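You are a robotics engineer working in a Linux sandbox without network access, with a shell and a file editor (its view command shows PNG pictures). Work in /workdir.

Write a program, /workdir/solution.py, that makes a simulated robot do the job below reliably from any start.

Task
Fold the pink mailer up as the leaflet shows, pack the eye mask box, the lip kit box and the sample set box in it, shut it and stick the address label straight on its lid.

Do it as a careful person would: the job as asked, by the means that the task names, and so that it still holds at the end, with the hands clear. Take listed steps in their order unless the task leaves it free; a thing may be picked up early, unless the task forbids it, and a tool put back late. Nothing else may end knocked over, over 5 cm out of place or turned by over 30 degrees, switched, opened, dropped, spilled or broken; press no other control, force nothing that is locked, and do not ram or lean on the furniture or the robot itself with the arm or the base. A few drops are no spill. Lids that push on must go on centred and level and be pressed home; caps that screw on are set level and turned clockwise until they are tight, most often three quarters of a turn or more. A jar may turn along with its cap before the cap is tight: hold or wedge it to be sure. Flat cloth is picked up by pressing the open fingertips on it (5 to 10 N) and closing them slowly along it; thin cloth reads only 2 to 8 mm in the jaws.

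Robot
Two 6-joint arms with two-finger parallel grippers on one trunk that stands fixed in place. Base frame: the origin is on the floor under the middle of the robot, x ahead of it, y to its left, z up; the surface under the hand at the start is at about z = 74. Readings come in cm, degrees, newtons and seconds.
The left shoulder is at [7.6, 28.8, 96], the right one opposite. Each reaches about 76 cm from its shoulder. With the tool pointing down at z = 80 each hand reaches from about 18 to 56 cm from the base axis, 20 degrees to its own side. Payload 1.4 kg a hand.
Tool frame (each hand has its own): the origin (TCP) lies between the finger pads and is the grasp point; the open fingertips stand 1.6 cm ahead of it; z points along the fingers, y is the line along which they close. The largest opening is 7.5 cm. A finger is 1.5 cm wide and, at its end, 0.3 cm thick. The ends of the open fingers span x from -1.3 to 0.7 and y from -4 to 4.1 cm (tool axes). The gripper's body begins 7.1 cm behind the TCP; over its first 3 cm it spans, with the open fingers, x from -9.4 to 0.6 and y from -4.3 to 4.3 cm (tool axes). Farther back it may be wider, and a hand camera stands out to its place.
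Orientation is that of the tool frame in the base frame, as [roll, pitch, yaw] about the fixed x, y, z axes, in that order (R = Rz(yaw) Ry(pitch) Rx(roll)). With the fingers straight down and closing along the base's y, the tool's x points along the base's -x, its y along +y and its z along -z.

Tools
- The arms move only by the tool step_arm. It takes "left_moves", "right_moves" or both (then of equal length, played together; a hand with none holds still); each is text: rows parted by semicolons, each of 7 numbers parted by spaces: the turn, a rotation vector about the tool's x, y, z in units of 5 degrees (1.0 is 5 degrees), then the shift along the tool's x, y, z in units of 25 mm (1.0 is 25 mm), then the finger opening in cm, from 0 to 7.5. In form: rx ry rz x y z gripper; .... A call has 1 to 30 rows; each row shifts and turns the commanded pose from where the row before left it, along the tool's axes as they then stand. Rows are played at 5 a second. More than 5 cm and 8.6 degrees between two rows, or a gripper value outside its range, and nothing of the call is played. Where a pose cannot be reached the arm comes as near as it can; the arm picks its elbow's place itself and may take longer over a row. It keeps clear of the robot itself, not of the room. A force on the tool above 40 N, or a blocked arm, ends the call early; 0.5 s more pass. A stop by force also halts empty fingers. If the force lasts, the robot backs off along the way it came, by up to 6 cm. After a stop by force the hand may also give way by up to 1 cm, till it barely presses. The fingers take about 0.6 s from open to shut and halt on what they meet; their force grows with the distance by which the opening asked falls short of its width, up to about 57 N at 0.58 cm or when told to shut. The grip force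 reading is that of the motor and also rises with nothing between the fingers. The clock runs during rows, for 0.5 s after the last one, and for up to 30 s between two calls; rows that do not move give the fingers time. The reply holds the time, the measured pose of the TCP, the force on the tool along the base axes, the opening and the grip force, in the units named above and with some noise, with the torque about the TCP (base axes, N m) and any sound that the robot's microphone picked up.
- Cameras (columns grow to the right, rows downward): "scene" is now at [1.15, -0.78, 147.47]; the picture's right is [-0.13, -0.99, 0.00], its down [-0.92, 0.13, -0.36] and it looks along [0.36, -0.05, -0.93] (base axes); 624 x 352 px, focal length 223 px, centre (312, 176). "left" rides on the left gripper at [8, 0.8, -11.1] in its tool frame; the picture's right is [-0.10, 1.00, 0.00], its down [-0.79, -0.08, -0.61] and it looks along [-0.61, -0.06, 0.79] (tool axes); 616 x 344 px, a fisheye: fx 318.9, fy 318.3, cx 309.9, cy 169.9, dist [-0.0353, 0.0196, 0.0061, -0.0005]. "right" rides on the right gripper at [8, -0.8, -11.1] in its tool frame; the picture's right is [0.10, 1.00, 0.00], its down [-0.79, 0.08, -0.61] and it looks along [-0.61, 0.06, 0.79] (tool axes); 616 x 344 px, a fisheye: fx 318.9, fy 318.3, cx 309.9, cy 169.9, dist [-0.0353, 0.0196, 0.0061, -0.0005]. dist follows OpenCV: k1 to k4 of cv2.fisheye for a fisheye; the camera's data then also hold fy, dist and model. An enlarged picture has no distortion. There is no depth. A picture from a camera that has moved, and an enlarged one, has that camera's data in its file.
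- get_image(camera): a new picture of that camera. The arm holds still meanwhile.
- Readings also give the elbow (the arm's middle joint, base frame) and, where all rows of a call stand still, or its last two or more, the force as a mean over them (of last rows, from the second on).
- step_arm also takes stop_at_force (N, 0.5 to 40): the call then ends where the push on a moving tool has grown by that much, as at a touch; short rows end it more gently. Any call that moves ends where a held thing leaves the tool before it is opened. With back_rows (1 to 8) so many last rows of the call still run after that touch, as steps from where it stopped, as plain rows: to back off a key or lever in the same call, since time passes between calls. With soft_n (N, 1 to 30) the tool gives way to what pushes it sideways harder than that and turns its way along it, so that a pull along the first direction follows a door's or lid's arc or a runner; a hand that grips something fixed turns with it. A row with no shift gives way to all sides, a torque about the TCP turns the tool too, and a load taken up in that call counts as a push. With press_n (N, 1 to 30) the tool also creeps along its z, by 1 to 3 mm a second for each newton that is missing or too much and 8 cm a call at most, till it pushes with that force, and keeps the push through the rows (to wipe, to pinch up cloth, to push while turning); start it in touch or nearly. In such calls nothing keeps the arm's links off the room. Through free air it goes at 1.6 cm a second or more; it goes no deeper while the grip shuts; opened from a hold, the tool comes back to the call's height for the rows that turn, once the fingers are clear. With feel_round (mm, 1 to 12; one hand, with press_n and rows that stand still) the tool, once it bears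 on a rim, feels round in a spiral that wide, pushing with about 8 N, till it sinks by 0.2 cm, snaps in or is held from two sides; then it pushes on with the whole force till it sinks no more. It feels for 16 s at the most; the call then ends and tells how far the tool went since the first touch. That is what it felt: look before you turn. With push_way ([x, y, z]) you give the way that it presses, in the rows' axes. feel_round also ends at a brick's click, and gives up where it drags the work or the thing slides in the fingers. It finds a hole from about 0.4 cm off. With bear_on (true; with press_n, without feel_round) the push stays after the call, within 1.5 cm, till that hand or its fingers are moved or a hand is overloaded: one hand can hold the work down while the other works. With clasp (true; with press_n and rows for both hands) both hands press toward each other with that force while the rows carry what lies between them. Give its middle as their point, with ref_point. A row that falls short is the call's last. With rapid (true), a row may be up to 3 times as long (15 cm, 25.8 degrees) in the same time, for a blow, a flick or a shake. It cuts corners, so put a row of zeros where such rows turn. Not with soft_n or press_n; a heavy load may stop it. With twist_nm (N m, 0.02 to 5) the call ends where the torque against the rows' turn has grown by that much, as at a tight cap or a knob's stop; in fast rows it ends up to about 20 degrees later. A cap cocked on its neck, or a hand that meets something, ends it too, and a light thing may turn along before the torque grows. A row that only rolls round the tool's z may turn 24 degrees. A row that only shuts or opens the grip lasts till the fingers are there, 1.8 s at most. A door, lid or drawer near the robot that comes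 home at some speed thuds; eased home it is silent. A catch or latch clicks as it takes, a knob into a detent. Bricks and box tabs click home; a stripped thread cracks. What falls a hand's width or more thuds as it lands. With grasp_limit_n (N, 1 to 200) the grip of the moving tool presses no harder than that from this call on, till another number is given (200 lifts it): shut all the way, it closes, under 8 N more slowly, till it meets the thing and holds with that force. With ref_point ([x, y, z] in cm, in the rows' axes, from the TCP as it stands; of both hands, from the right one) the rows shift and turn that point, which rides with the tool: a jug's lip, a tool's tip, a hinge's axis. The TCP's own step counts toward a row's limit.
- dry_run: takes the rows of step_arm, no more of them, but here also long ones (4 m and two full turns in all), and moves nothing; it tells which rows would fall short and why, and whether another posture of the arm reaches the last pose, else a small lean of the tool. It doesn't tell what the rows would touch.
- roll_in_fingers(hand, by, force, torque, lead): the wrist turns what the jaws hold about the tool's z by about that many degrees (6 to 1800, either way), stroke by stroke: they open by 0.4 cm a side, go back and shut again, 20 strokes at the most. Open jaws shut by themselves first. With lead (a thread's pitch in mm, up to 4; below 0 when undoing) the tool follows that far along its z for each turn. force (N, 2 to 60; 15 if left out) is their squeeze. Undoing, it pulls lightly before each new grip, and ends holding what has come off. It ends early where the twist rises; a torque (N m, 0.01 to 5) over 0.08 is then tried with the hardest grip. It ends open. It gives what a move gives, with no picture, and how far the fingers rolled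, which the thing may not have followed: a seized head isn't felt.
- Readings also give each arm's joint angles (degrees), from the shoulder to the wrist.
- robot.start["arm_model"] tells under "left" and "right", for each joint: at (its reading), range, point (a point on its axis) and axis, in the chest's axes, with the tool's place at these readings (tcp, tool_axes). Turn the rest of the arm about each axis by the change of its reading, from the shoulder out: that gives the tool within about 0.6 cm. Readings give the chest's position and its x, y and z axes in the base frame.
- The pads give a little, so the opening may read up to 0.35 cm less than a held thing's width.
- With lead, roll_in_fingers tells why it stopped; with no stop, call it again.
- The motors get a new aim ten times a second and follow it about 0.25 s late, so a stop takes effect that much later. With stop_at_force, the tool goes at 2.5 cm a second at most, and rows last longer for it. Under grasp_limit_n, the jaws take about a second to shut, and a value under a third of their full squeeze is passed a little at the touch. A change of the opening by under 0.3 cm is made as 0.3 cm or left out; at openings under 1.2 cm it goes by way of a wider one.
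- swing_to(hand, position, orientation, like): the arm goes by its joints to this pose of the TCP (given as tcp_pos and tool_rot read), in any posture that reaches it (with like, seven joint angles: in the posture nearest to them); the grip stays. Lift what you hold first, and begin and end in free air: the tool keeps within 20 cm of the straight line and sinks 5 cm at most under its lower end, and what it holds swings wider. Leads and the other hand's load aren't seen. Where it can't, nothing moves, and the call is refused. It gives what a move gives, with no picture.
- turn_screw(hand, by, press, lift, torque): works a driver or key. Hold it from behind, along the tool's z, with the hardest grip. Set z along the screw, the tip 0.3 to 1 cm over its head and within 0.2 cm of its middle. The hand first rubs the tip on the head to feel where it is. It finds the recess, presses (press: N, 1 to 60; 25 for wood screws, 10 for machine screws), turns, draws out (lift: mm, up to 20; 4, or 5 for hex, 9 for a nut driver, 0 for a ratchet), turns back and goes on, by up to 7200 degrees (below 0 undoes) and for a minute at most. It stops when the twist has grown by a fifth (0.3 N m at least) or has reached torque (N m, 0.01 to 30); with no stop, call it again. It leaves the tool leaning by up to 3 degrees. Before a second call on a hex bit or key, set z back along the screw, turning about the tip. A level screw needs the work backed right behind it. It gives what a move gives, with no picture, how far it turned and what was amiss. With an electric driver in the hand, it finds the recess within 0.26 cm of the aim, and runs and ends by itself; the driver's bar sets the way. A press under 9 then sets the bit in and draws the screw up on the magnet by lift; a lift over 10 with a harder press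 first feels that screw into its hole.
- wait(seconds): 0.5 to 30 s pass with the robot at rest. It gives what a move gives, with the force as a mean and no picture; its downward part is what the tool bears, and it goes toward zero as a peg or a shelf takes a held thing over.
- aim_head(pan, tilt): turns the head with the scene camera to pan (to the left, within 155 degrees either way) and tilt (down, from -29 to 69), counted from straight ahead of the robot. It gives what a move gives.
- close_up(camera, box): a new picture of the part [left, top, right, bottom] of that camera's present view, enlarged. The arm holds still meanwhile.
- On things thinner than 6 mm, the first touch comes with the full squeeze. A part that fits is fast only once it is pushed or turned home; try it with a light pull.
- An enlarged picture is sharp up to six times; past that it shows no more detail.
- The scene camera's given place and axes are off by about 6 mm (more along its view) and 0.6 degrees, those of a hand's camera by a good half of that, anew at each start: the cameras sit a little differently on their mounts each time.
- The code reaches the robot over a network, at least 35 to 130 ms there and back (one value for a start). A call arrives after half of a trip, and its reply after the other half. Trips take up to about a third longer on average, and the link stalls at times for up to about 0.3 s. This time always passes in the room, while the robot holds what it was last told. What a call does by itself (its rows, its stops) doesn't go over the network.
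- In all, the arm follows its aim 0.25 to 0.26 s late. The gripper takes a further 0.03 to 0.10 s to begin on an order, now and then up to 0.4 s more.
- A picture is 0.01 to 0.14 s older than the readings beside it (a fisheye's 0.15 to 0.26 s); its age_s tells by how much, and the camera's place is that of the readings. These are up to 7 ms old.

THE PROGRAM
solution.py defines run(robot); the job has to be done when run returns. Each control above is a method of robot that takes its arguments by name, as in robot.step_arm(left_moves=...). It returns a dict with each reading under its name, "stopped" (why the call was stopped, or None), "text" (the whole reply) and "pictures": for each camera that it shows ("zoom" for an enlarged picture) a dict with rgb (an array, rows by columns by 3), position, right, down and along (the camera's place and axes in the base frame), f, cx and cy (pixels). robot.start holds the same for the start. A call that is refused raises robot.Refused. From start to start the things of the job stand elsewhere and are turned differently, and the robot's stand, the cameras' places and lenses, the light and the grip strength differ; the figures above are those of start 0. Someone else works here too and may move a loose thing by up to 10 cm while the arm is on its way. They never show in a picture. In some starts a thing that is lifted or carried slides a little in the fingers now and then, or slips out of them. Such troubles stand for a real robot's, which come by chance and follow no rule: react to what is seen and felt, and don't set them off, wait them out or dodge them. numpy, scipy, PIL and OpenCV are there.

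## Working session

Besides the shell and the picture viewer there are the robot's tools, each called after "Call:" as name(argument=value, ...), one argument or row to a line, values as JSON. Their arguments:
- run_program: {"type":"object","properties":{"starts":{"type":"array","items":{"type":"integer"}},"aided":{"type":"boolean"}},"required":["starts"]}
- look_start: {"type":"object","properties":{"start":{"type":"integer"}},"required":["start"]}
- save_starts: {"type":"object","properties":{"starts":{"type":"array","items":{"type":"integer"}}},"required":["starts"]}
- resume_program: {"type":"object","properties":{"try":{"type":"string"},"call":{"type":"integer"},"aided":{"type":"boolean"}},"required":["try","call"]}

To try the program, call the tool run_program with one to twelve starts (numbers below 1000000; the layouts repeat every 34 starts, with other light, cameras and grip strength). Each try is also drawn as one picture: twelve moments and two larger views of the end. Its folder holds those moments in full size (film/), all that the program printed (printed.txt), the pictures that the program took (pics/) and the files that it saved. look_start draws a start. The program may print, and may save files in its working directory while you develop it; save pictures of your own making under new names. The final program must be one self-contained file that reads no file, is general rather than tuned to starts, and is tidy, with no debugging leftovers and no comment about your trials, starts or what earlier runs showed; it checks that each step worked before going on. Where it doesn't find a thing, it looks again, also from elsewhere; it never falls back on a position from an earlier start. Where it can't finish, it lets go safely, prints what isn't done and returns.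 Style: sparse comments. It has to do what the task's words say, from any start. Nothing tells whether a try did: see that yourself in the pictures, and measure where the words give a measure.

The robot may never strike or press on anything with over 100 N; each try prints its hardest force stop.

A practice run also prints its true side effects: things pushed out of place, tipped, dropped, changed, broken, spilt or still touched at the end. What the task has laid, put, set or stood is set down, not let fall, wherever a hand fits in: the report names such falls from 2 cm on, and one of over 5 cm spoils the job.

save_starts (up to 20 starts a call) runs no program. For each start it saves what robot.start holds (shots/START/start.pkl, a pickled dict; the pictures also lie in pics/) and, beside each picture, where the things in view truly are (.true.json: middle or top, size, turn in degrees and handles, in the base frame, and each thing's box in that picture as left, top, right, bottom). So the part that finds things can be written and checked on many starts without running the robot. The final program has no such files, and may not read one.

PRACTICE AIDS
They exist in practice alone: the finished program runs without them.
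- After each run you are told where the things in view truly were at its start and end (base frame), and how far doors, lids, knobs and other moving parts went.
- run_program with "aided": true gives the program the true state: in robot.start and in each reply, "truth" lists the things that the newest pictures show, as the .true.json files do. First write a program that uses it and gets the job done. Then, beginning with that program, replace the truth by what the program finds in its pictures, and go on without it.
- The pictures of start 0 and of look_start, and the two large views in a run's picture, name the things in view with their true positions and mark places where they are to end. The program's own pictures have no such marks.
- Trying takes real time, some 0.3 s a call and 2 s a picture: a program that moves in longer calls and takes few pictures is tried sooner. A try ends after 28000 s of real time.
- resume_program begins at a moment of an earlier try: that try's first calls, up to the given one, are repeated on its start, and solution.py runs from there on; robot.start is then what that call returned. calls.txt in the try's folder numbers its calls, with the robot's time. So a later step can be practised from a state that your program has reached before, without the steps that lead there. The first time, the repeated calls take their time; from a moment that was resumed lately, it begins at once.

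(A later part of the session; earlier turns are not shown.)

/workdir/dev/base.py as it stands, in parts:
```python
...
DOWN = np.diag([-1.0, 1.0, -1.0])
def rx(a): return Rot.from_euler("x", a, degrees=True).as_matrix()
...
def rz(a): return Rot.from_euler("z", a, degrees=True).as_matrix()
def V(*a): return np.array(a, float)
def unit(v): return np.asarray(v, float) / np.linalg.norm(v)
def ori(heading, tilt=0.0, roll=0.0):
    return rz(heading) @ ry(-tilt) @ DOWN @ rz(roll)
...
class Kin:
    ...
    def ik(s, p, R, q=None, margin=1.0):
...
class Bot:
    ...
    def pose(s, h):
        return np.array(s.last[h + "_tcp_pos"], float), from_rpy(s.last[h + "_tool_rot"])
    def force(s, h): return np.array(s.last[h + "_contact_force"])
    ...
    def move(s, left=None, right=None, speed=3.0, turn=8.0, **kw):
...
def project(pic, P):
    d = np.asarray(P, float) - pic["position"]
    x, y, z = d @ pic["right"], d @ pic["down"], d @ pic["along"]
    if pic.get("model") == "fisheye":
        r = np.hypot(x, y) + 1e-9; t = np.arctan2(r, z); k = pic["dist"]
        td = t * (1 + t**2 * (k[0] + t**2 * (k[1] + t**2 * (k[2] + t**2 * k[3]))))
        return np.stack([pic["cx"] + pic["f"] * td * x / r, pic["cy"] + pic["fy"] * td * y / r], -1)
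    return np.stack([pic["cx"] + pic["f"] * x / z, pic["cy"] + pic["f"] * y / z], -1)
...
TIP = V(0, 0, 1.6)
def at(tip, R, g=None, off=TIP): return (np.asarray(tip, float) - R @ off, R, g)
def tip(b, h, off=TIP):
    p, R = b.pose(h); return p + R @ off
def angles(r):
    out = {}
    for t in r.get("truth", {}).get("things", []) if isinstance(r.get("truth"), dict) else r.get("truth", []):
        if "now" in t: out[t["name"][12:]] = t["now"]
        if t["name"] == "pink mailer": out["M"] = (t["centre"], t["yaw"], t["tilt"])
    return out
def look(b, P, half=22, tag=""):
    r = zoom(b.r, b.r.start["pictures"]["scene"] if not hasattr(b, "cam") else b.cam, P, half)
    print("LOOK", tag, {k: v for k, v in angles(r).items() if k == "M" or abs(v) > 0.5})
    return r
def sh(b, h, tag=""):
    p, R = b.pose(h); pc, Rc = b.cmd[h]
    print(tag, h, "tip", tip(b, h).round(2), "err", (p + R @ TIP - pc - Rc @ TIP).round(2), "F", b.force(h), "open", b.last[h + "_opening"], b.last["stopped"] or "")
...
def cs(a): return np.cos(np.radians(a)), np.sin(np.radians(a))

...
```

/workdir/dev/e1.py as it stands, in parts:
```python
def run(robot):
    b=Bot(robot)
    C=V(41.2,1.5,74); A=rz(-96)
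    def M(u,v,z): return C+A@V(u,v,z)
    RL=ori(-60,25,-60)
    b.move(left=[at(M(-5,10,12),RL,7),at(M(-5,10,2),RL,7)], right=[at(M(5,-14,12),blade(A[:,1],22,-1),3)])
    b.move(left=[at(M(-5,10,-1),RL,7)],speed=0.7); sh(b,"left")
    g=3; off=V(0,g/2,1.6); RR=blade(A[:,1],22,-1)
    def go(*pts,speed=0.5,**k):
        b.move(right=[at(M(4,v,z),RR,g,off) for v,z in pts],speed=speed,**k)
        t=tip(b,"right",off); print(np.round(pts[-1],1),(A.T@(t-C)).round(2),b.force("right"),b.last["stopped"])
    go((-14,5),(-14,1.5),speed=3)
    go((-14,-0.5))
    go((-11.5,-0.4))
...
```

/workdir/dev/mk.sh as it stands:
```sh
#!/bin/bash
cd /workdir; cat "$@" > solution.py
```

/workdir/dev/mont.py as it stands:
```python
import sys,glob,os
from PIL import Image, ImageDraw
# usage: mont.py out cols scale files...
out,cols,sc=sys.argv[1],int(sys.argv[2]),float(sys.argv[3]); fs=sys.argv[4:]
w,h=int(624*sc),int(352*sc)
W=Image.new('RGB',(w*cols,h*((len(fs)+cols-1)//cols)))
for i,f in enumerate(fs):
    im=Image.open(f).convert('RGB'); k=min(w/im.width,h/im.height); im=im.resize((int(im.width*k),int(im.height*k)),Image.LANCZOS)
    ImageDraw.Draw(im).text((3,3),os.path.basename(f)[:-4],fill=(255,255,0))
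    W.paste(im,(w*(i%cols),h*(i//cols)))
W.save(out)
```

View /workdir/m1.png

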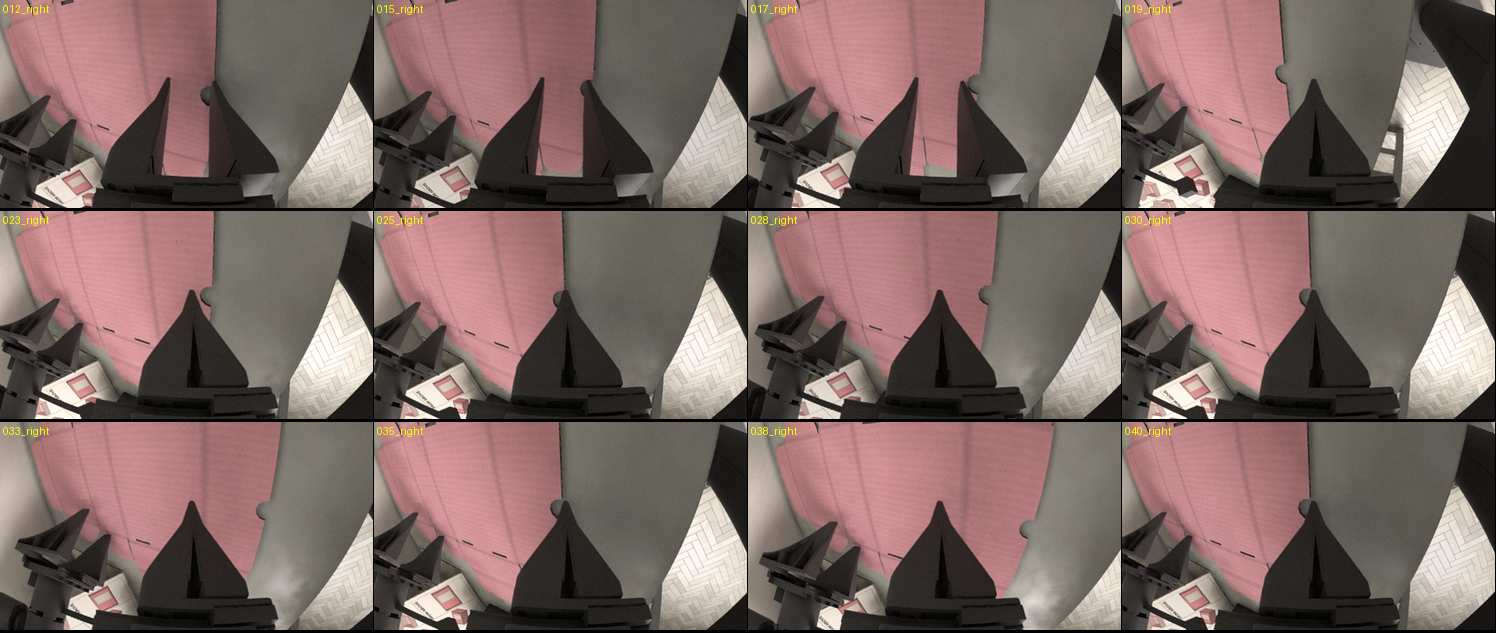

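```bash
cd /workdir
sed -i 's/RL=ori(-60,25,-60)/RL=ori(-40,35,0)/; s/M(-5,10,/M(1,10,/g; s/M(1,10,-1)/M(1,10,-1.5)/; s/M(4,/M(3,/g' dev/e1.py; dev/mk.sh dev/base.py dev/e1.py
```

```text
(no output)
```

Call:
run_program(
  starts=[13],
  aided=true,
)

```text
start 13: the program ran to its end; ended at 60 s after 39 calls; force stops 0; side effects: parcel back is still touched; picture: runs/013_start13/film.png
truly, at the start (base frame, cm): pink mailer middle [41.2, 1.5, 74.1], turned -96.0 degrees; eye mask box middle [37.9, -34.9, 74.8], turned 92.0 degrees; pink mailer inside top [41.6, 1.4, 74.3], turned -96.0 degrees; lip kit box middle [46.6, -30.1, 74.8], turned 76.0 degrees; sample set box middle [55.6, -30.7, 74.8], turned -32.0 degrees; address label middle [40.5, 35.6, 81.5], turned -91.0 degrees; label feeder middle [44.1, 35.5, 77.7], turned -91.0 degrees; pink mailer left inner wall middle [43.2, 20.8, 74.1], turned to 0.0 degrees (shut 90.0, open 0.0); mailer leaflet middle [62.1, 40.4, 87.3], turned -89.0 degrees; pink mailer left wall top middle [42.9, 17.4, 74.1], turned to 0.0 degrees (shut 90.0, open 0.0); pink mailer left front ear middle [33.5, 14.0, 74.1], turned to -0.0 degrees (shut 90.0, open 0.0); pink mailer left outer wall middle [42.5, 13.9, 74.1], turned to -0.0 degrees (shut 90.0, open 0.0); pink mailer left back ear middle [51.3, 12.1, 74.1], turned to 0.0 degrees (shut 90.0, open 0.0)
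truly, at the end (base frame, cm): pink mailer middle [42.7, 0.9, 74.2], turned -96.0 degrees; eye mask box middle [37.9, -34.9, 74.8], turned 92.0 degrees; pink mailer inside top [43.1, 0.8, 74.3], turned -96.0 degrees; lip kit box middle [46.6, -30.1, 74.8], turned 76.0 degrees; sample set box middle [55.6, -30.7, 74.8], turned -32.0 degrees; address label middle [40.5, 35.6, 81.5], turned -91.0 degrees; pink mailer back wall middle [51.7, -0.2, 74.1], turned to 0.0 degrees (shut 90.0, open 0.0); pink mailer front wall middle [33.8, 1.9, 74.2], turned to -0.0 degrees (shut 90.0, open 0.0); pink mailer lid middle [60.6, -1.2, 74.1], turned to 0.0 degrees (shut 90.0, open 0.0); pink mailer right front ear middle [32.6, -9.7, 74.2], turned to 0.0 degrees (shut 90.0, open 0.0); pink mailer left back ear middle [52.9, 11.4, 74.2], turned to 0.0 degrees (shut 90.0, open 0.0); pink mailer right back ear middle [50.3, -11.7, 74.2], turned to 0.0 degrees (shut 90.0, open 0.0); pink mailer left lid wing middle [61.8, 9.3, 74.2], turned to 0.0 degrees (shut 90.0, open 0.0); pink mailer right lid wing middle [59.4, -11.7, 74.2], turned to 0.0 degrees (shut 90.0, open 0.0); pink mailer right outer wall middle [41.3, -11.6, 74.2], turned to 0.0 degrees (shut 90.0, open 0.0); pink mailer left outer wall middle [44.1, 13.3, 74.2], turned to -0.0 degrees (shut 90.0, open 0.0)
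truly, parts that move: pink mailer left inner wall turns from 90 (shut) to 0 (open) degrees: 0 at the start, 0 to 0 on the way, 0 at the end; pink mailer left wall top turns from 90 (shut) to 0 (open) degrees: 0 at the start, 0 to 0 on the way, 0 at the end; pink mailer left front ear turns from 90 (shut) to 0 (open) degrees: -0 at the start, -0 to -0 on the way, 0 at the end; pink mailer left outer wall turns from 90 (shut) to 0 (open) degrees: -0 at the start, -0 to -0 on the way, -0 at the end; pink mailer left back ear turns from 90 (shut) to 0 (open) degrees: 0 at the start, 0 to 0 on the way, 0 at the end; pink mailer back wall turns from 90 (shut) to 0 (open) degrees: -0 at the start, -0 to -0 on the way, 0 at the end; pink mailer lid turns from 90 (shut) to 0 (open) degrees: -0 at the start, -0 to -0 on the way, 0 at the end; pink mailer right back ear turns from 90 (shut) to 0 (open) degrees: 0 at the start, 0 to 0 on the way, 0 at the end
06] err [ 0.9  -0.58  2.56] F [-0.9  1.   3.1] open 7.0 
[-14.    1.5] [  2.61 -14.18   2.12] [0.  0.6 1.5] None
[-14.   -0.5] [  2.65 -14.22   0.27] [-1.9  0.   5. ] None
[-11.5  -0.4] [  2.81 -12.83   0.23] [-3.  -1.1  3.1] None
[-10.2  -0.3] [  3.15 -10.94   0.32] [-1.8 -1.8  1. ] None
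[-9.5 -0.3] [  3.01 -10.59   0.24] [-2.9  0.5  2.6] None
[-9.  -0.3] [  3.08 -10.27   0.22] [-4.5 -3.4  4.7] None
[-9.   1.8] [ 3.23 -9.68  0.88] [-0.5 -0.4 -1.1] None
HAND  {'M': ([42.7, 0.9, 74.2], -96.0, 0)}
[-9.   3.2] [ 3.27 -9.59  2.33] [ 0.4 -0.2 -1.9] None
HAND  {'M': ([42.7, 0.9, 74.2], -96.0, 0)}
[-8.   4.5] [ 3.2  -8.65  3.57] [-0.4 -0.4 -1.4] None
HAND  {'M': ([42.7, 0.9, 74.2], -96.0, 0)}
HAND rel {'M': ([42.7, 0.9, 74.2], -96.0, 0)}
[-10   0] [  3.4  -10.38   0.28] [-1.2 -2.1  0.6] None
[-8.6  4.3] [ 3.25 -8.94  3.43] [ 1.1  2.1 -1.1] None
HAND at 60 {'M': ([42.7, 0.9, 74.2], -96.0, 0)}
[-10.7   0.8] [  3.08 -10.38   1.36] [-1.  -1.1  0.1] None
HAND released {'M': ([42.7, 0.9, 74.2], -96.0, 0)}
[-6.2  5.1] [ 3.24 -6.36  4.6 ] [ 0.  -0.7 -0.3] None
HAND at 90 {'M': ([42.7, 0.9, 74.2], -96.0, 0)}
[-10.7   0.8] [  2.92 -10.52   1.5 ] [0.1 0.3 0. ] None
HAND released {'M': ([42.7, 0.9, 74.2], -96.0, 0)}
   NOTE right hand out of reach, approached as far as the arm can: row 10 (row 10: the arm would meet the other arm; short by 0.6 cm and 0.0 degrees)
[-3.8  4.6] [ 3.03 -6.17  4.78] [-1.3 -2.9  0. ] None
HAND at 120 {'M': ([42.7, 0.9, 74.2], -96.0, 0)}
[-10.7   0.8] [  2.87 -12.77   1.84] [-0.5  0.2  1.4] None
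HAND released {'M': ([42.7, 0.9, 74.2], -96.0, 0)}
   NOTE right hand out of reach, approached as far as the arm can: row 13 (row 13: the arm would meet the other arm; short by 0.7 cm and 0.0 degrees)
[-1.9  3. ] [ 3.21 -6.25  5.47] [-1.2 -1.7 -0.6] None
HAND at 150 {'M': ([42.7, 0.9, 74.2], -96.0, 0)}
[-10.7   0.8] [  2.81 -14.58   3.44] [-0.6  0.6  0.7] None
HAND released {'M': ([42.7, 0.9, 74.2], -96.0, 0)}
   NOTE right hand out of reach, approached as far as the arm can: row 16 (row 16: the arm would meet the other arm; short by 0.9 cm and 0.0 degrees)
[-1.2  1.4] [ 3.39 -6.31  5.64] [-0.3 -0.9  0.7] None
HAND at 170 {'M': ([42.7, 0.9, 74.2], -96.0, 0)}
   NOTE right hand out of reach, approached as far as the arm can: row 2 (row 2: the arm would meet the other arm; short by 0.8 cm and 0.0 degrees)
[-10.7   0.8] [ 3.38 -6.32  5.65] [-1.3 -1.3  0.3] None
HAND released {'M': ([42.7, 0.9, 74.2], -96.0, 0)}
HAND waited {'M': ([42.7, 0.9, 74.2], -96.0, 0)}
```

```bash
cd /workdir; R=$(ls -d runs/* | tail -1); head -8 $R/printed.txt; python3 dev/mont.py m1.png 4 0.6 $(ls $R/pics/*right.png | tail -15 | head -12)
```

```text
 left tip [51.94 -1.12 75.06] err [ 0.9  -0.58  2.56] F [-0.9  1.   3.1] open 7.0 
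[-14.    1.5] [  2.61 -14.18   2.12] [0.  0.6 1.5] None
[-14.   -0.5] [  2.65 -14.22   0.27] [-1.9  0.   5. ] None
[-11.5  -0.4] [  2.81 -12.83   0.23] [-3.  -1.1  3.1] None
[-10.2  -0.3] [  3.15 -10.94   0.32] [-1.8 -1.8  1. ] None
[-9.5 -0.3] [  3.01 -10.59   0.24] [-2.9  0.5  2.6] None
[-9.  -0.3] [  3.08 -10.27   0.22] [-4.5 -3.4  4.7] None
[-9.   1.8] [ 3.23 -9.68  0.88] [-0.5 -0.4 -1.1] None
```

View /workdir/m1.png

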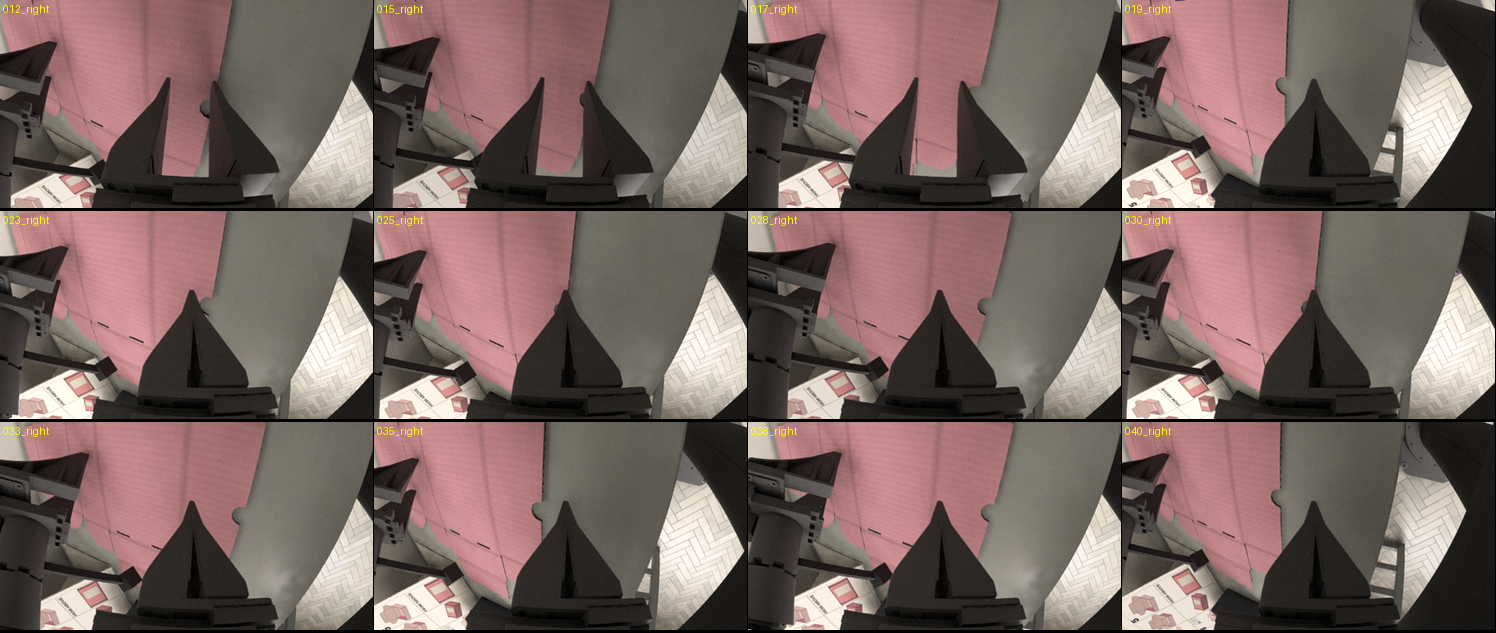

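```bash
cd /workdir; cat > dev/e1.py <<'EOF'
def run(robot):
    b=Bot(robot)
    C=V(36.6,-5,74); A=rz(-91)
    def M(u,v,z): return C+A@V(u,v,z)
    RL=ori(-45,20)
    b.move(left=[at(M(-8,0,12),RL,0),at(M(-8,0,2),RL,0)], right=[at(M(24,0,12),DOWN,0)])
    b.move(left=[at(M(-8,0,-2),RL,0)],speed=0.7); sh(b,"left")
    g=5; RR=rx(30)@DOWN; off=V(0,-g/2,1.6)
    def go(*pts,speed=0.5):
        b.move(right=[at(M(u,0,z),RR,g,off) for u,z in pts],speed=speed)
        t=tip(b,"right",off); print(np.round(pts[-1],1),(A.T@(t-C)).round(2),b.force("right"),b.last["stopped"] or "")
    def see(tag=""): look(b,M(14,0,3),20,tag)
    go((24,5),(24,1.5),speed=3)
    go((24,0))
    go((21.0,0))
    go((21.0,1.6),speed=0.25)
    go((20.5,3),(19.5,4.5)); see()
    go((18,5)); see()
    go((26,4),speed=2); see("rel")
    g=0; off=TIP
    def arc(a,r=5.0): c,s=cs(a); return (9.33+r*c+0.3*s,0.3+r*s-0.3*c)
    go((26,0.2),(18,0.2),speed=1); see()
    for top in (60,90,120,150):
        go(*[arc(a) for a in range(10,top+1,10)],speed=1.5)
        see(f"at {top}")
        go(*[arc(a) for a in range(top,0,-10)],speed=1.5)
        see("released")
    robot.wait(seconds=10)
    see("waited")
EOF
dev/mk.sh dev/base.py dev/e1.py
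```

```text
(no output)
```

Call:
run_program(
  starts=[4],
  aided=true,
)

```text
start 4: the program ran to its end; ended at 55 s after 32 calls; force stops 0; side effects: parcel is still touched; picture: runs/014_start4/film.png
truly, at the start (base frame, cm): pink mailer middle [36.6, -5.0, 74.1], turned -91.0 degrees; eye mask box middle [46.0, -43.1, 74.8], turned -52.0 degrees; pink mailer inside top [37.0, -5.0, 74.3], turned -91.0 degrees; lip kit box middle [29.1, -38.5, 74.8], turned -45.0 degrees; sample set box middle [51.3, -26.4, 74.8], turned 76.0 degrees; address label middle [39.3, 32.5, 81.5], turned -111.0 degrees; pink mailer right inner wall middle [36.3, -24.4, 74.1], turned to 0.0 degrees (shut 90.0, open 0.0); label feeder middle [42.6, 31.2, 77.7], turned -111.0 degrees; pink mailer right wall top middle [36.4, -21.0, 74.1], turned to 0.0 degrees (shut 90.0, open 0.0); pink mailer right front ear middle [27.5, -16.5, 74.1], turned to -0.0 degrees (shut 90.0, open 0.0); pink mailer right outer wall middle [36.4, -17.5, 74.1], turned to -0.0 degrees (shut 90.0, open 0.0); pink mailer right back ear middle [45.4, -16.8, 74.1], turned to 0.0 degrees (shut 90.0, open 0.0); pink mailer front wall middle [27.6, -4.9, 74.1], turned to 0.0 degrees (shut 90.0, open 0.0); pink mailer left inner wall middle [37.0, 14.4, 74.1], turned to 0.0 degrees (shut 90.0, open 0.0); mailer leaflet middle [63.4, 36.2, 87.3], turned -90.0 degrees; pink mailer left wall top middle [36.9, 11.0, 74.1], turned to 0.0 degrees (shut 90.0, open 0.0)
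truly, at the end (base frame, cm): pink mailer middle [37.9, 1.8, 74.1], turned -95.0 degrees; eye mask box middle [46.0, -43.1, 74.8], turned -52.0 degrees; pink mailer inside top [38.3, 1.8, 74.3], turned -95.0 degrees; lip kit box middle [29.1, -38.5, 74.8], turned -45.0 degrees; sample set box middle [51.3, -26.4, 74.8], turned 76.0 degrees; address label middle [39.3, 32.5, 81.5], turned -111.0 degrees; pink mailer right inner wall middle [36.6, -15.3, 77.2], turned to 67.2 degrees (shut 90.0, open 0.0); pink mailer right wall top middle [36.7, -14.1, 74.2], turned to 5.2 degrees (shut 90.0, open 0.0); pink mailer front wall middle [28.9, 2.5, 74.2], turned to 0.1 degrees (shut 90.0, open 0.0); pink mailer right outer wall middle [36.9, -10.6, 74.2], turned to 0.3 degrees (shut 90.0, open 0.0); pink mailer back wall middle [47.0, 1.1, 74.2], turned to 0.0 degrees (shut 90.0, open 0.0); pink mailer left outer wall middle [38.9, 14.3, 74.2], turned to 0.0 degrees (shut 90.0, open 0.0); pink mailer left front ear middle [30.0, 14.1, 74.2], turned to 0.5 degrees (shut 90.0, open 0.0); pink mailer left back ear middle [47.7, 12.7, 74.2], turned to 0.1 degrees (shut 90.0, open 0.0); pink mailer left wall top middle [39.2, 17.8, 74.2], turned to -0.0 degrees (shut 90.0, open 0.0); pink mailer right back ear middle [45.9, -10.5, 74.2], turned to 0.2 degrees (shut 90.0, open 0.0)
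truly, parts that move: pink mailer right inner wall turns from 90 (shut) to 0 (open) degrees: 0 at the start, 0 to 130.3 on the way, 67.2 at the end; pink mailer right wall top turns from 90 (shut) to 0 (open) degrees: 0 at the start, 0 to 16.9 on the way, 5.2 at the end; pink mailer right front ear turns from 90 (shut) to 0 (open) degrees: -0 at the start, -0 to 0.2 on the way, 0.2 at the end; pink mailer right outer wall turns from 90 (shut) to 0 (open) degrees: -0 at the start, -0 to 5 on the way, 0.3 at the end; pink mailer right back ear turns from 90 (shut) to 0 (open) degrees: 0 at the start, 0 to 0.2 on the way, 0.2 at the end; pink mailer front wall turns from 90 (shut) to 0 (open) degrees: 0 at the start, 0 to 0.1 on the way, 0.1 at the end; pink mailer left inner wall turns from 90 (shut) to 0 (open) degrees: 0 at the start, 0 to 0 on the way, -0 at the end; pink mailer left wall top turns from 90 (shut) to 0 (open) degrees: 0 at the start, 0 to 0 on the way, -0 at the end
 left tip [36.8   2.77 74.51] err [ 0.06 -0.23  2.51] F [-4.   4.  14.9] open 0.0 
[24.   1.5] [24.03  0.27  1.92] [0.3 0.5 0.8] 
[24  0] [24.05  0.17  0.39] [-0.6  1.3  2.1] 
[21.  0.] [22.49  0.43  0.39] [ 1.6 -4.4  4.9] 
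[21.   1.6] [22.21  0.28  0.92] [ 1.1 -2.4 -0.1] 
[19.5  4.5] [21.5   0.23  3.6 ] [-0.2 -4.9  1. ] 
LOOK  {'M': ([36.7, -5.0, 74.1], -91.0, 0), 'right inner wall': 9.0, 'right wall top': 9.4, 'right outer wall': 5.0}
[18  5] [20.77  0.26  4.1 ] [ 0.  -7.2  2. ] 
LOOK  {'M': ([36.7, -5.0, 74.1], -91.0, 0), 'right inner wall': 17.9, 'right wall top': 16.9}
[26  4] [26.19 -0.14  4.03] [-1.7  1.1  0.7] 
LOOK rel {'M': ([36.7, -5.0, 74.1], -91.0, 0), 'right inner wall': 3.4, 'right wall top': 2.3}
[18.   0.2] [22.02  0.56  0.32] [  0.  -13.8  11.7] 
LOOK  {'M': ([36.7, -5.0, 74.2], -91.0, 0), 'right inner wall': 3.4, 'right wall top': 2.0}
[12.1  4.5] [16.14  0.29  3.  ] [ 0.4 -8.6  2.7] 
LOOK at 60 {'M': ([37.6, 0.1, 74.1], -94.0, 0), 'right inner wall': 15.3, 'right wall top': 13.7, 'left front ear': 0.6}
[14.3  0.9] [17.01  0.3   0.44] [-0.3 -6.9  5.9] 
LOOK released {'M': ([37.6, 0.1, 74.1], -94.0, 0), 'right inner wall': 3.6, 'right wall top': 2.2, 'left front ear': 0.6}
[9.6 5.3] [13.42  0.22  4.25] [  0.8 -11.2   5.7] 
LOOK at 90 {'M': ([37.9, 1.8, 74.1], -95.0, 0), 'right inner wall': 26.5, 'right wall top': 16.4}
[14.3  0.9] [15.28  0.23  1.01] [ 0.1 -1.6  1.8] 
LOOK released {'M': ([37.9, 1.8, 74.1], -95.0, 0), 'right inner wall': 8.0, 'right wall top': 2.4}
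[7.1 4.8] [8.22 0.19 4.87] [ 0.4 -1.9  2. ] 
LOOK at 120 {'M': ([37.9, 1.8, 74.1], -95.0, 0), 'right inner wall': 86.0, 'right wall top': 16.5, 'right outer wall': 3.7}
[14.3  0.9] [14.47  0.23  1.18] [-0.1  0.   0.5] 
LOOK released {'M': ([37.9, 1.8, 74.1], -95.0, 0), 'right inner wall': 42.0, 'right wall top': 5.2}
[5.1 3.1] [ 6.15 -0.51  3.21] [-1.1 -2.9  0.9] 
LOOK at 150 {'M': ([37.9, 1.8, 74.1], -95.0, 0), 'right inner wall': 130.3, 'right wall top': 14.4, 'right outer wall': 1.9}
[14.3  0.9] [14.38  0.3   1.3 ] [-0.3 -0.4  1. ] 
LOOK released {'M': ([37.9, 1.8, 74.1], -95.0, 0), 'right inner wall': 67.2, 'right wall top': 5.2}
LOOK waited {'M': ([37.9, 1.8, 74.1], -95.0, 0), 'right inner wall': 67.2, 'right wall top': 5.2}
```

```bash
cd /workdir; R=$(ls -d runs/* | tail -1); head -8 $R/printed.txt; python3 dev/mont.py m1.png 4 0.6 $(ls $R/pics/*zoom.png | head -12)
```

```text
 left tip [36.8   2.77 74.51] err [ 0.06 -0.23  2.51] F [-4.   4.  14.9] open 0.0 
[24.   1.5] [24.03  0.27  1.92] [0.3 0.5 0.8] 
[24  0] [24.05  0.17  0.39] [-0.6  1.3  2.1] 
[21.  0.] [22.49  0.43  0.39] [ 1.6 -4.4  4.9] 
[21.   1.6] [22.21  0.28  0.92] [ 1.1 -2.4 -0.1] 
[19.5  4.5] [21.5   0.23  3.6 ] [-0.2 -4.9  1. ] 
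LOOK  {'M': ([36.7, -5.0, 74.1], -91.0, 0), 'right inner wall': 9.0, 'right wall top': 9.4, 'right outer wall': 5.0}
[18  5] [20.77  0.26  4.1 ] [ 0.  -7.2  2. ] 
```

View /workdir/m1.png

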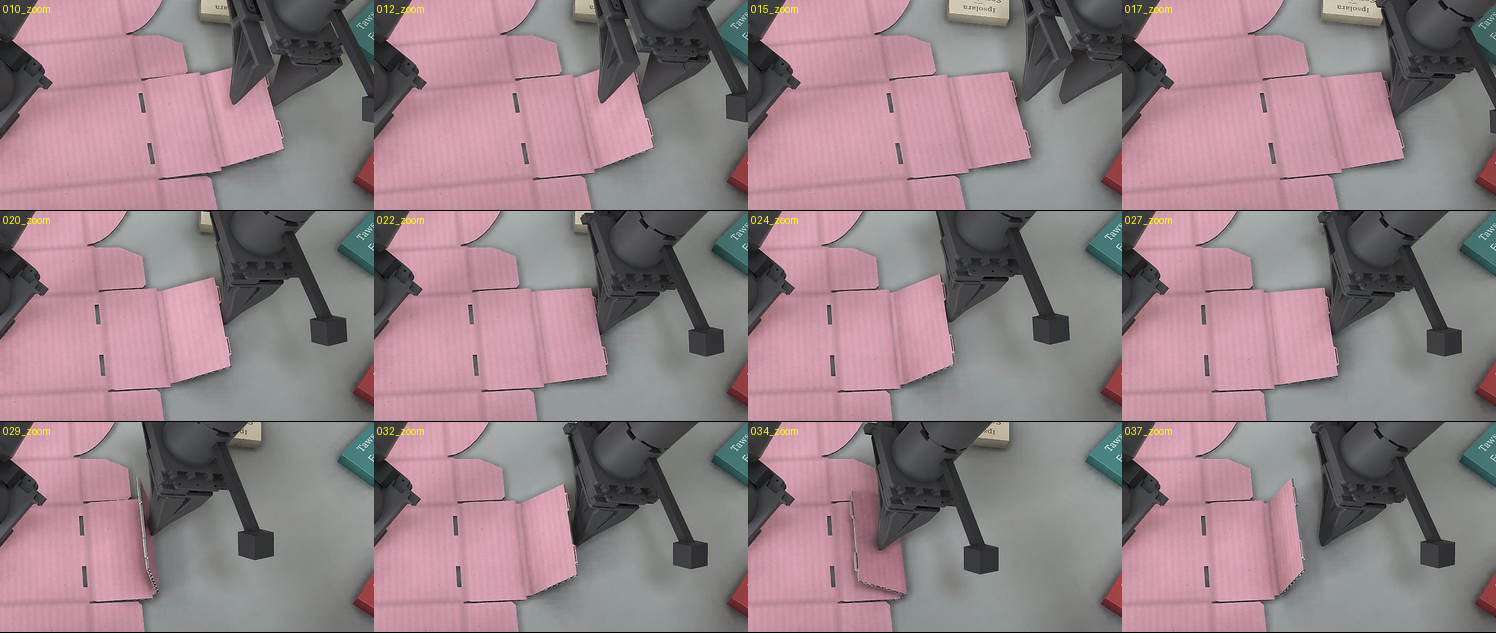

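```bash
cd /workdir
cat > dev/t.py <<'EOF'
exec(open('dev/base.py').read())
def load(f):
    p=json.load(open(f+'.json')); p={k:(np.array(v) if isinstance(v,list) else v) for k,v in p.items()}
    p['rgb']=cv2.imread(f+'.png')[:,:,::-1].copy(); return p
pic=load('runs/003_start4/pics/006_zoom')
C=V(36.6,-5,74.3); A=rz(-91.2)
S=30
u,v=np.meshgrid(np.arange(-25*S,25*S)/S,np.arange(32*S,-15*S,-1)/S)
P=C+np.stack([u,v,0*u],-1)@A.T
q=project(pic,P).astype(np.float32)
im=cv2.remap(pic['rgb'][:,:,::-1],q[...,0]-0.5,q[...,1]-0.5,cv2.INTER_CUBIC)
for a in range(-25,25):
    for b in range(-15,32):
        cv2.circle(im,((a+25)*S,(32-b)*S),2 if a%5==0 and b%5==0 else 1,(255,0,0) if a==0 or b==0 else (0,0,0),-1)
cv2.imwrite('m1.png',im)
EOF
python3 dev/t.py
```

```text
(no output)
```

View /workdir/m1.png

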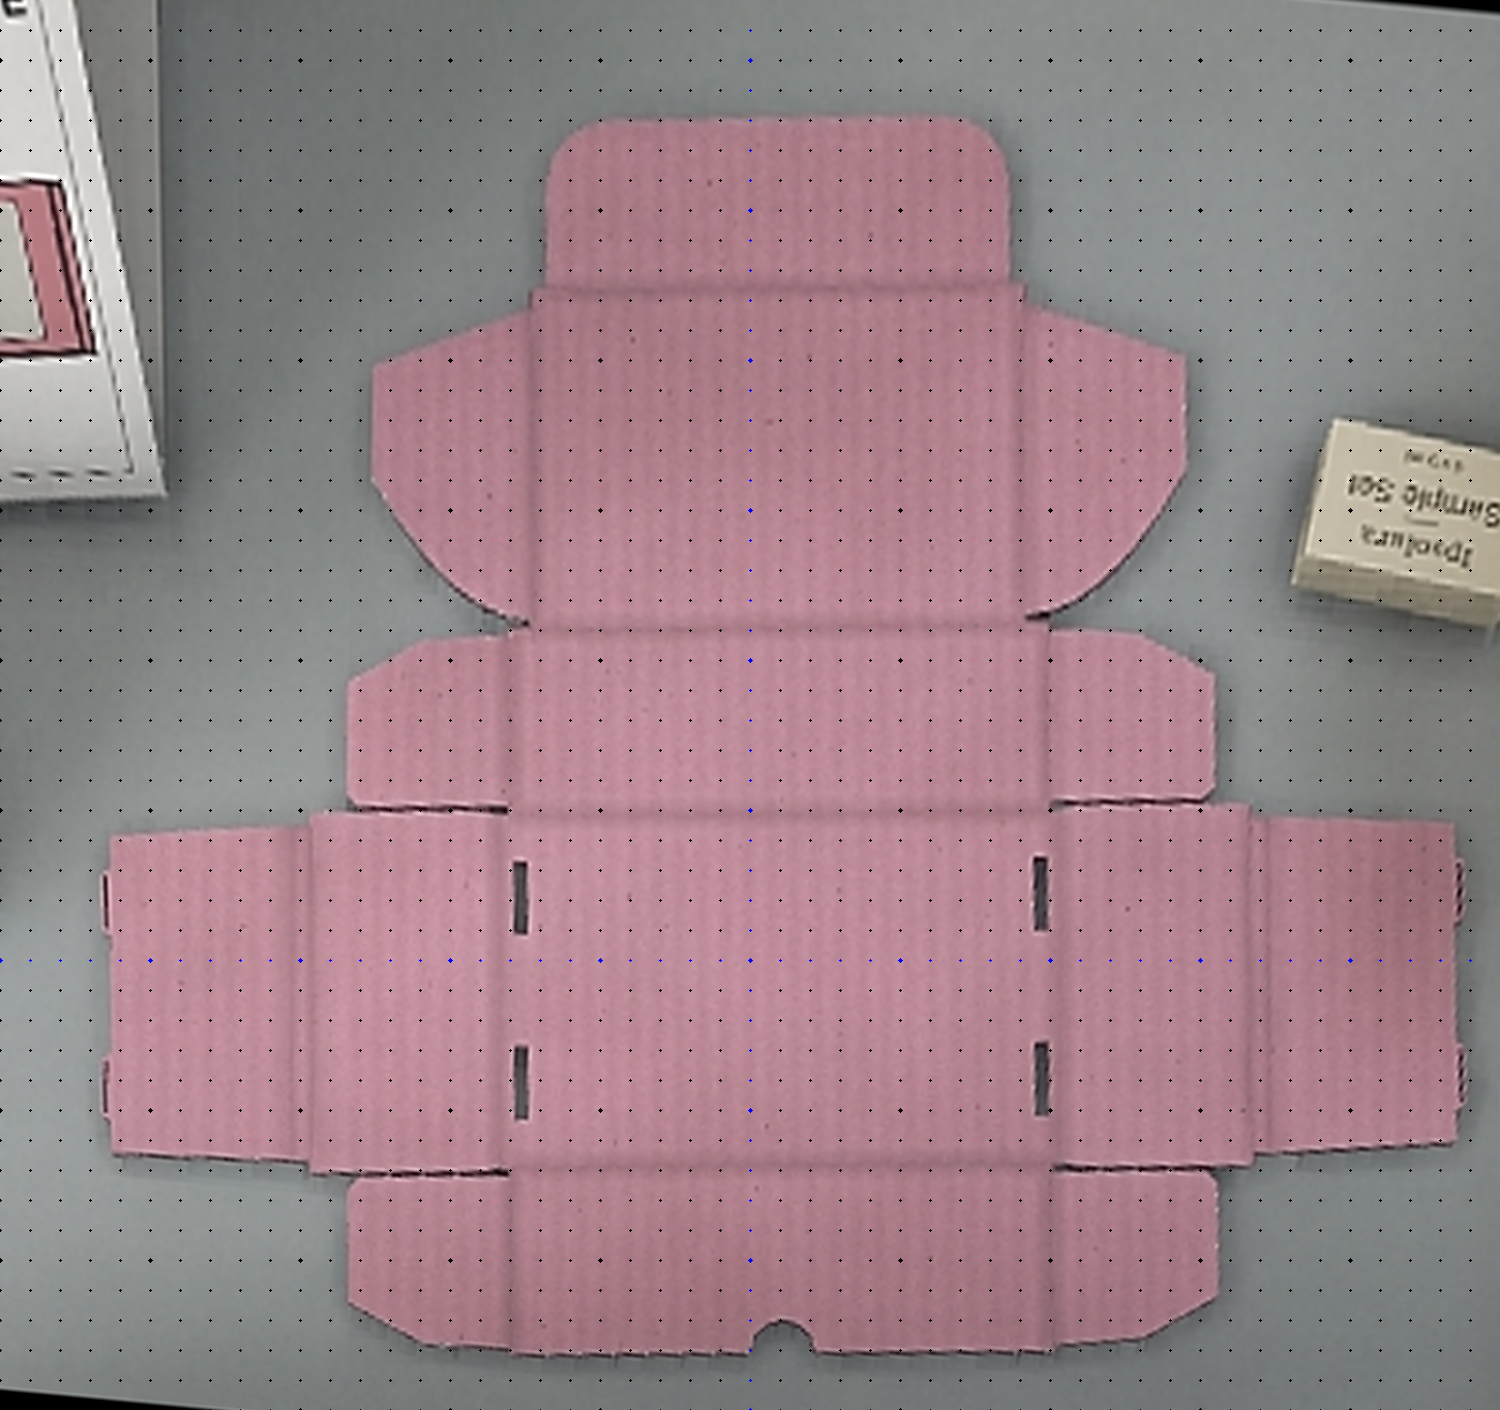

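```bash
cd /workdir; cat > dev/model.py <<'EOF'

# Mailer model. Flat coordinates: u along the floor, v towards the lid, z up from the table.
CARD = 0.3
def _panels():
    ear = [(8.98, 6.25), (14.1, 6.25), (14.42, 6.6), (14.42, 10.4), (12.0, 11.72), (8.98, 11.98)]
    wing = [(8.18, 12.4), (9.3, 12.7), (10.4, 13.35), (11.5, 14.35), (12.5, 15.7), (13.5, 17.3), (13.5, 21.25), (8.18, 23.0)]
    flip = lambda poly, a, b: [(a * u, b * v) for u, v in poly]
    half = lambda poly: poly + flip(poly, -1, 1)[::-1]
    out = {"floor": (None, (0, 0), (1, 0), half([(9.33, -5.9), (9.33, 5.9)])),
           "front": ("floor", (0, -5.9), (-1, 0), half([(9.0, -5.9), (9.0, -12.12), (1.05, -12.12), (0.85, -11.5), (0.35, -11.1)])),
           "back": ("floor", (0, 5.9), (1, 0), half([(9.0, 5.9), (9.0, 12.19)])),
           "lid": ("back", (0, 12.19), (1, 0), half([(8.18, 12.19), (8.18, 23.64)])),
           "tuck": ("lid", (0, 23.64), (1, 0), half([(7.72, 23.64), (7.72, 27.3), (7.55, 28.1), (7.1, 28.75), (6.5, 29.17), (5.7, 29.32)]))}
    for side, k in (("R", 1), ("L", -1)):
        axis = (0, -k)
        out["outer" + side] = ("floor", (9.33 * k, 0), axis, flip([(9.33, -6.0), (15.63, -6.0), (15.63, 6.0), (9.33, 6.0)], k, 1))
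        out["top" + side] = ("outer" + side, (15.63 * k, 0), axis, flip([(15.63, -5.6), (16.31, -5.6), (16.31, 5.6), (15.63, 5.6)], k, 1))
        out["inner" + side] = ("top" + side, (16.31 * k, 0), axis, flip([(16.31, -5.6), (22.42, -5.3), (22.42, 5.3), (16.31, 5.6)], k, 1))
        out["earF" + side] = ("front", (8.98 * k, 0), axis, flip(ear, k, -1))
        out["earB" + side] = ("back", (8.98 * k, 0), axis, flip(ear, k, 1))
        out["wing" + side] = ("lid", (8.18 * k, 0), axis, flip(wing, k, 1))
    return out
PANELS = _panels()
NAMES = list(PANELS)
HINGES = NAMES[1:]
SLOTS = [[(a * u, b * v) for u, v in ((8.42, 1.85), (8.88, 1.85), (8.88, 4.3), (8.42, 4.3))] for a in (1, -1) for b in (1, -1)]

def _layout():
    ids = np.full((1000, 1000), -1, np.int8)
    px = lambda poly: np.round((np.array(poly) + (25, 15)) * 20 * 16).astype(np.int32)
    for i, n in enumerate(NAMES):
        mask = np.zeros(ids.shape, np.uint8)
        cv2.fillPoly(mask, [px(PANELS[n][3])], 1, shift=4)
        ids[mask > 0] = i
    return ids
LAYOUT = _layout()
def panel_at(uv):
    c = np.clip(np.round((uv + (25, 15)) * 20), 0, 999).astype(int)
    return LAYOUT[c[..., 1], c[..., 0]]

def _edge_samples(step=0.6):
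    rows = []
    for i, n in enumerate(NAMES):
        poly = np.array(PANELS[n][3])
        for a, b in zip(poly, np.roll(poly, -1, 0)):
            count = max(1, int(np.linalg.norm(b - a) / step))
            out = unit([(b - a)[1], (a - b)[0]])
            for t in (np.arange(count) + 0.5) / count:
                p = a + (b - a) * t
                o = out if panel_at(p - 0.15 * out) == i else -out
                other = int(panel_at(p + 0.12 * o))
                joined = other >= 0 and (PANELS[NAMES[other]][0] == n or PANELS[n][0] == NAMES[other])
                rows.append((i, *p, *o, other if joined else -1))
    return np.array(rows)
EDGES = _edge_samples()

def hinge_frames(angles):
    """Pose of every panel in the mailer's frame: X = R @ flat + t."""
    frames = {"floor": (np.eye(3), np.zeros(3))}
    for n in HINGES:
        parent, point, axis, _ = PANELS[n]
        c = V(*point, CARD / 2)
        Q = cv2.Rodrigues(V(*axis, 0) * np.radians(angles.get(n, 0.0)))[0]
        R, t = frames[parent]
        frames[n] = (R @ Q, t + R @ (c - Q @ c))
    return np.array([frames[n][0] for n in NAMES]), np.array([frames[n][1] for n in NAMES])

def first_hit(frames, eye, points, skip=None):
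    """Along the rays from eye through points: the nearest panel and its range (1 at the point)."""
    Rs, ts = frames
    e = np.einsum("kji,kj->ki", Rs, eye - ts)
    d = np.einsum("kji,nj->kni", Rs, points - eye)
    with np.errstate(divide="ignore", invalid="ignore"):
        lam = np.nan_to_num((CARD / 2 - e[:, None, 2]) / d[..., 2], nan=-1, posinf=-1, neginf=-1)
    hit = (panel_at(e[:, None, :2] + lam[..., None] * d[..., :2]) == np.arange(len(NAMES))[:, None]) & (lam > 0)
    if skip is not None:
        hit[skip, np.arange(len(points))] = False
    lam = np.where(hit, lam, np.inf)
    best = lam.min(0)
    return np.where(np.isfinite(best), lam.argmin(0), -1), best
EOF
cat > dev/e1.py <<'EOF'
def run(robot):
    b=Bot(robot)
    T=[t for t in robot.start["truth"] if t["name"]=="pink mailer"][0] if isinstance(robot.start["truth"],list) else [t for t in robot.start["truth"]["things"] if t["name"]=="pink mailer"][0]
    C=V(*T["centre"][:2],74); A=rz(T["yaw"])
    rng=np.random.default_rng(1); out=[]
    for h,k in (("right",1),("left",-1)):
        K=Kin(robot.start["arm_model"][h]); other="left" if k==1 else "right"
        b.move(**{other:[(V(30,40*k,100),ori(0),7.5)], h:[(V(33,-15*k,97),ori(20*k,10),7.5)]})
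        n=0
        while n<22:
            P=C+A@V(rng.uniform(-6,16)*k,rng.uniform(-8,12),rng.uniform(5,14))
            az=np.degrees(np.arctan2(P[1]+30*k,P[0]-6))
            R=ori(az+rng.uniform(-50,50),rng.uniform(0,45),rng.uniform(-90,90))
            q,e=K.ik(P,R,margin=6)
            if e>0.1 or (P-R[:,2]*18)[0]<23 or (P+R@V(9,0,-11))[2]<80 or abs(q[5])>85: continue
            n+=1
            b.move(**{h:[(P,R,7.5 if n%2 else 0)]+[(None,None)]*2}); b.cmd[h]=b.cmd[h]
            r=robot.get_image(camera=h)
            out.append(dict(h=h,cmd=b.cmd[h],pose=b.pose(h),q=b.last[h+"_joint angles"],pic=r["pictures"][h],text=b.last["text"]))
            if n%4==0:
                d=V(*rng.normal(size=2),0); d=unit(d)*3
                for sgn in (1,-1):
                    b.move(**{h:[(P+sgn*d,R),(P,R)]+[(None,None)]*2},speed=1)
                    r=robot.get_image(camera=h)
                    out.append(dict(h=h,cmd=b.cmd[h],pose=b.pose(h),q=b.last[h+"_joint angles"],pic=r["pictures"][h],text=b.last["text"]))
    pickle.dump((robot.start,out),open("cal.pkl","wb"))
EOF
dev/mk.sh dev/base.py dev/e1.py
```

```text
(no output)
```

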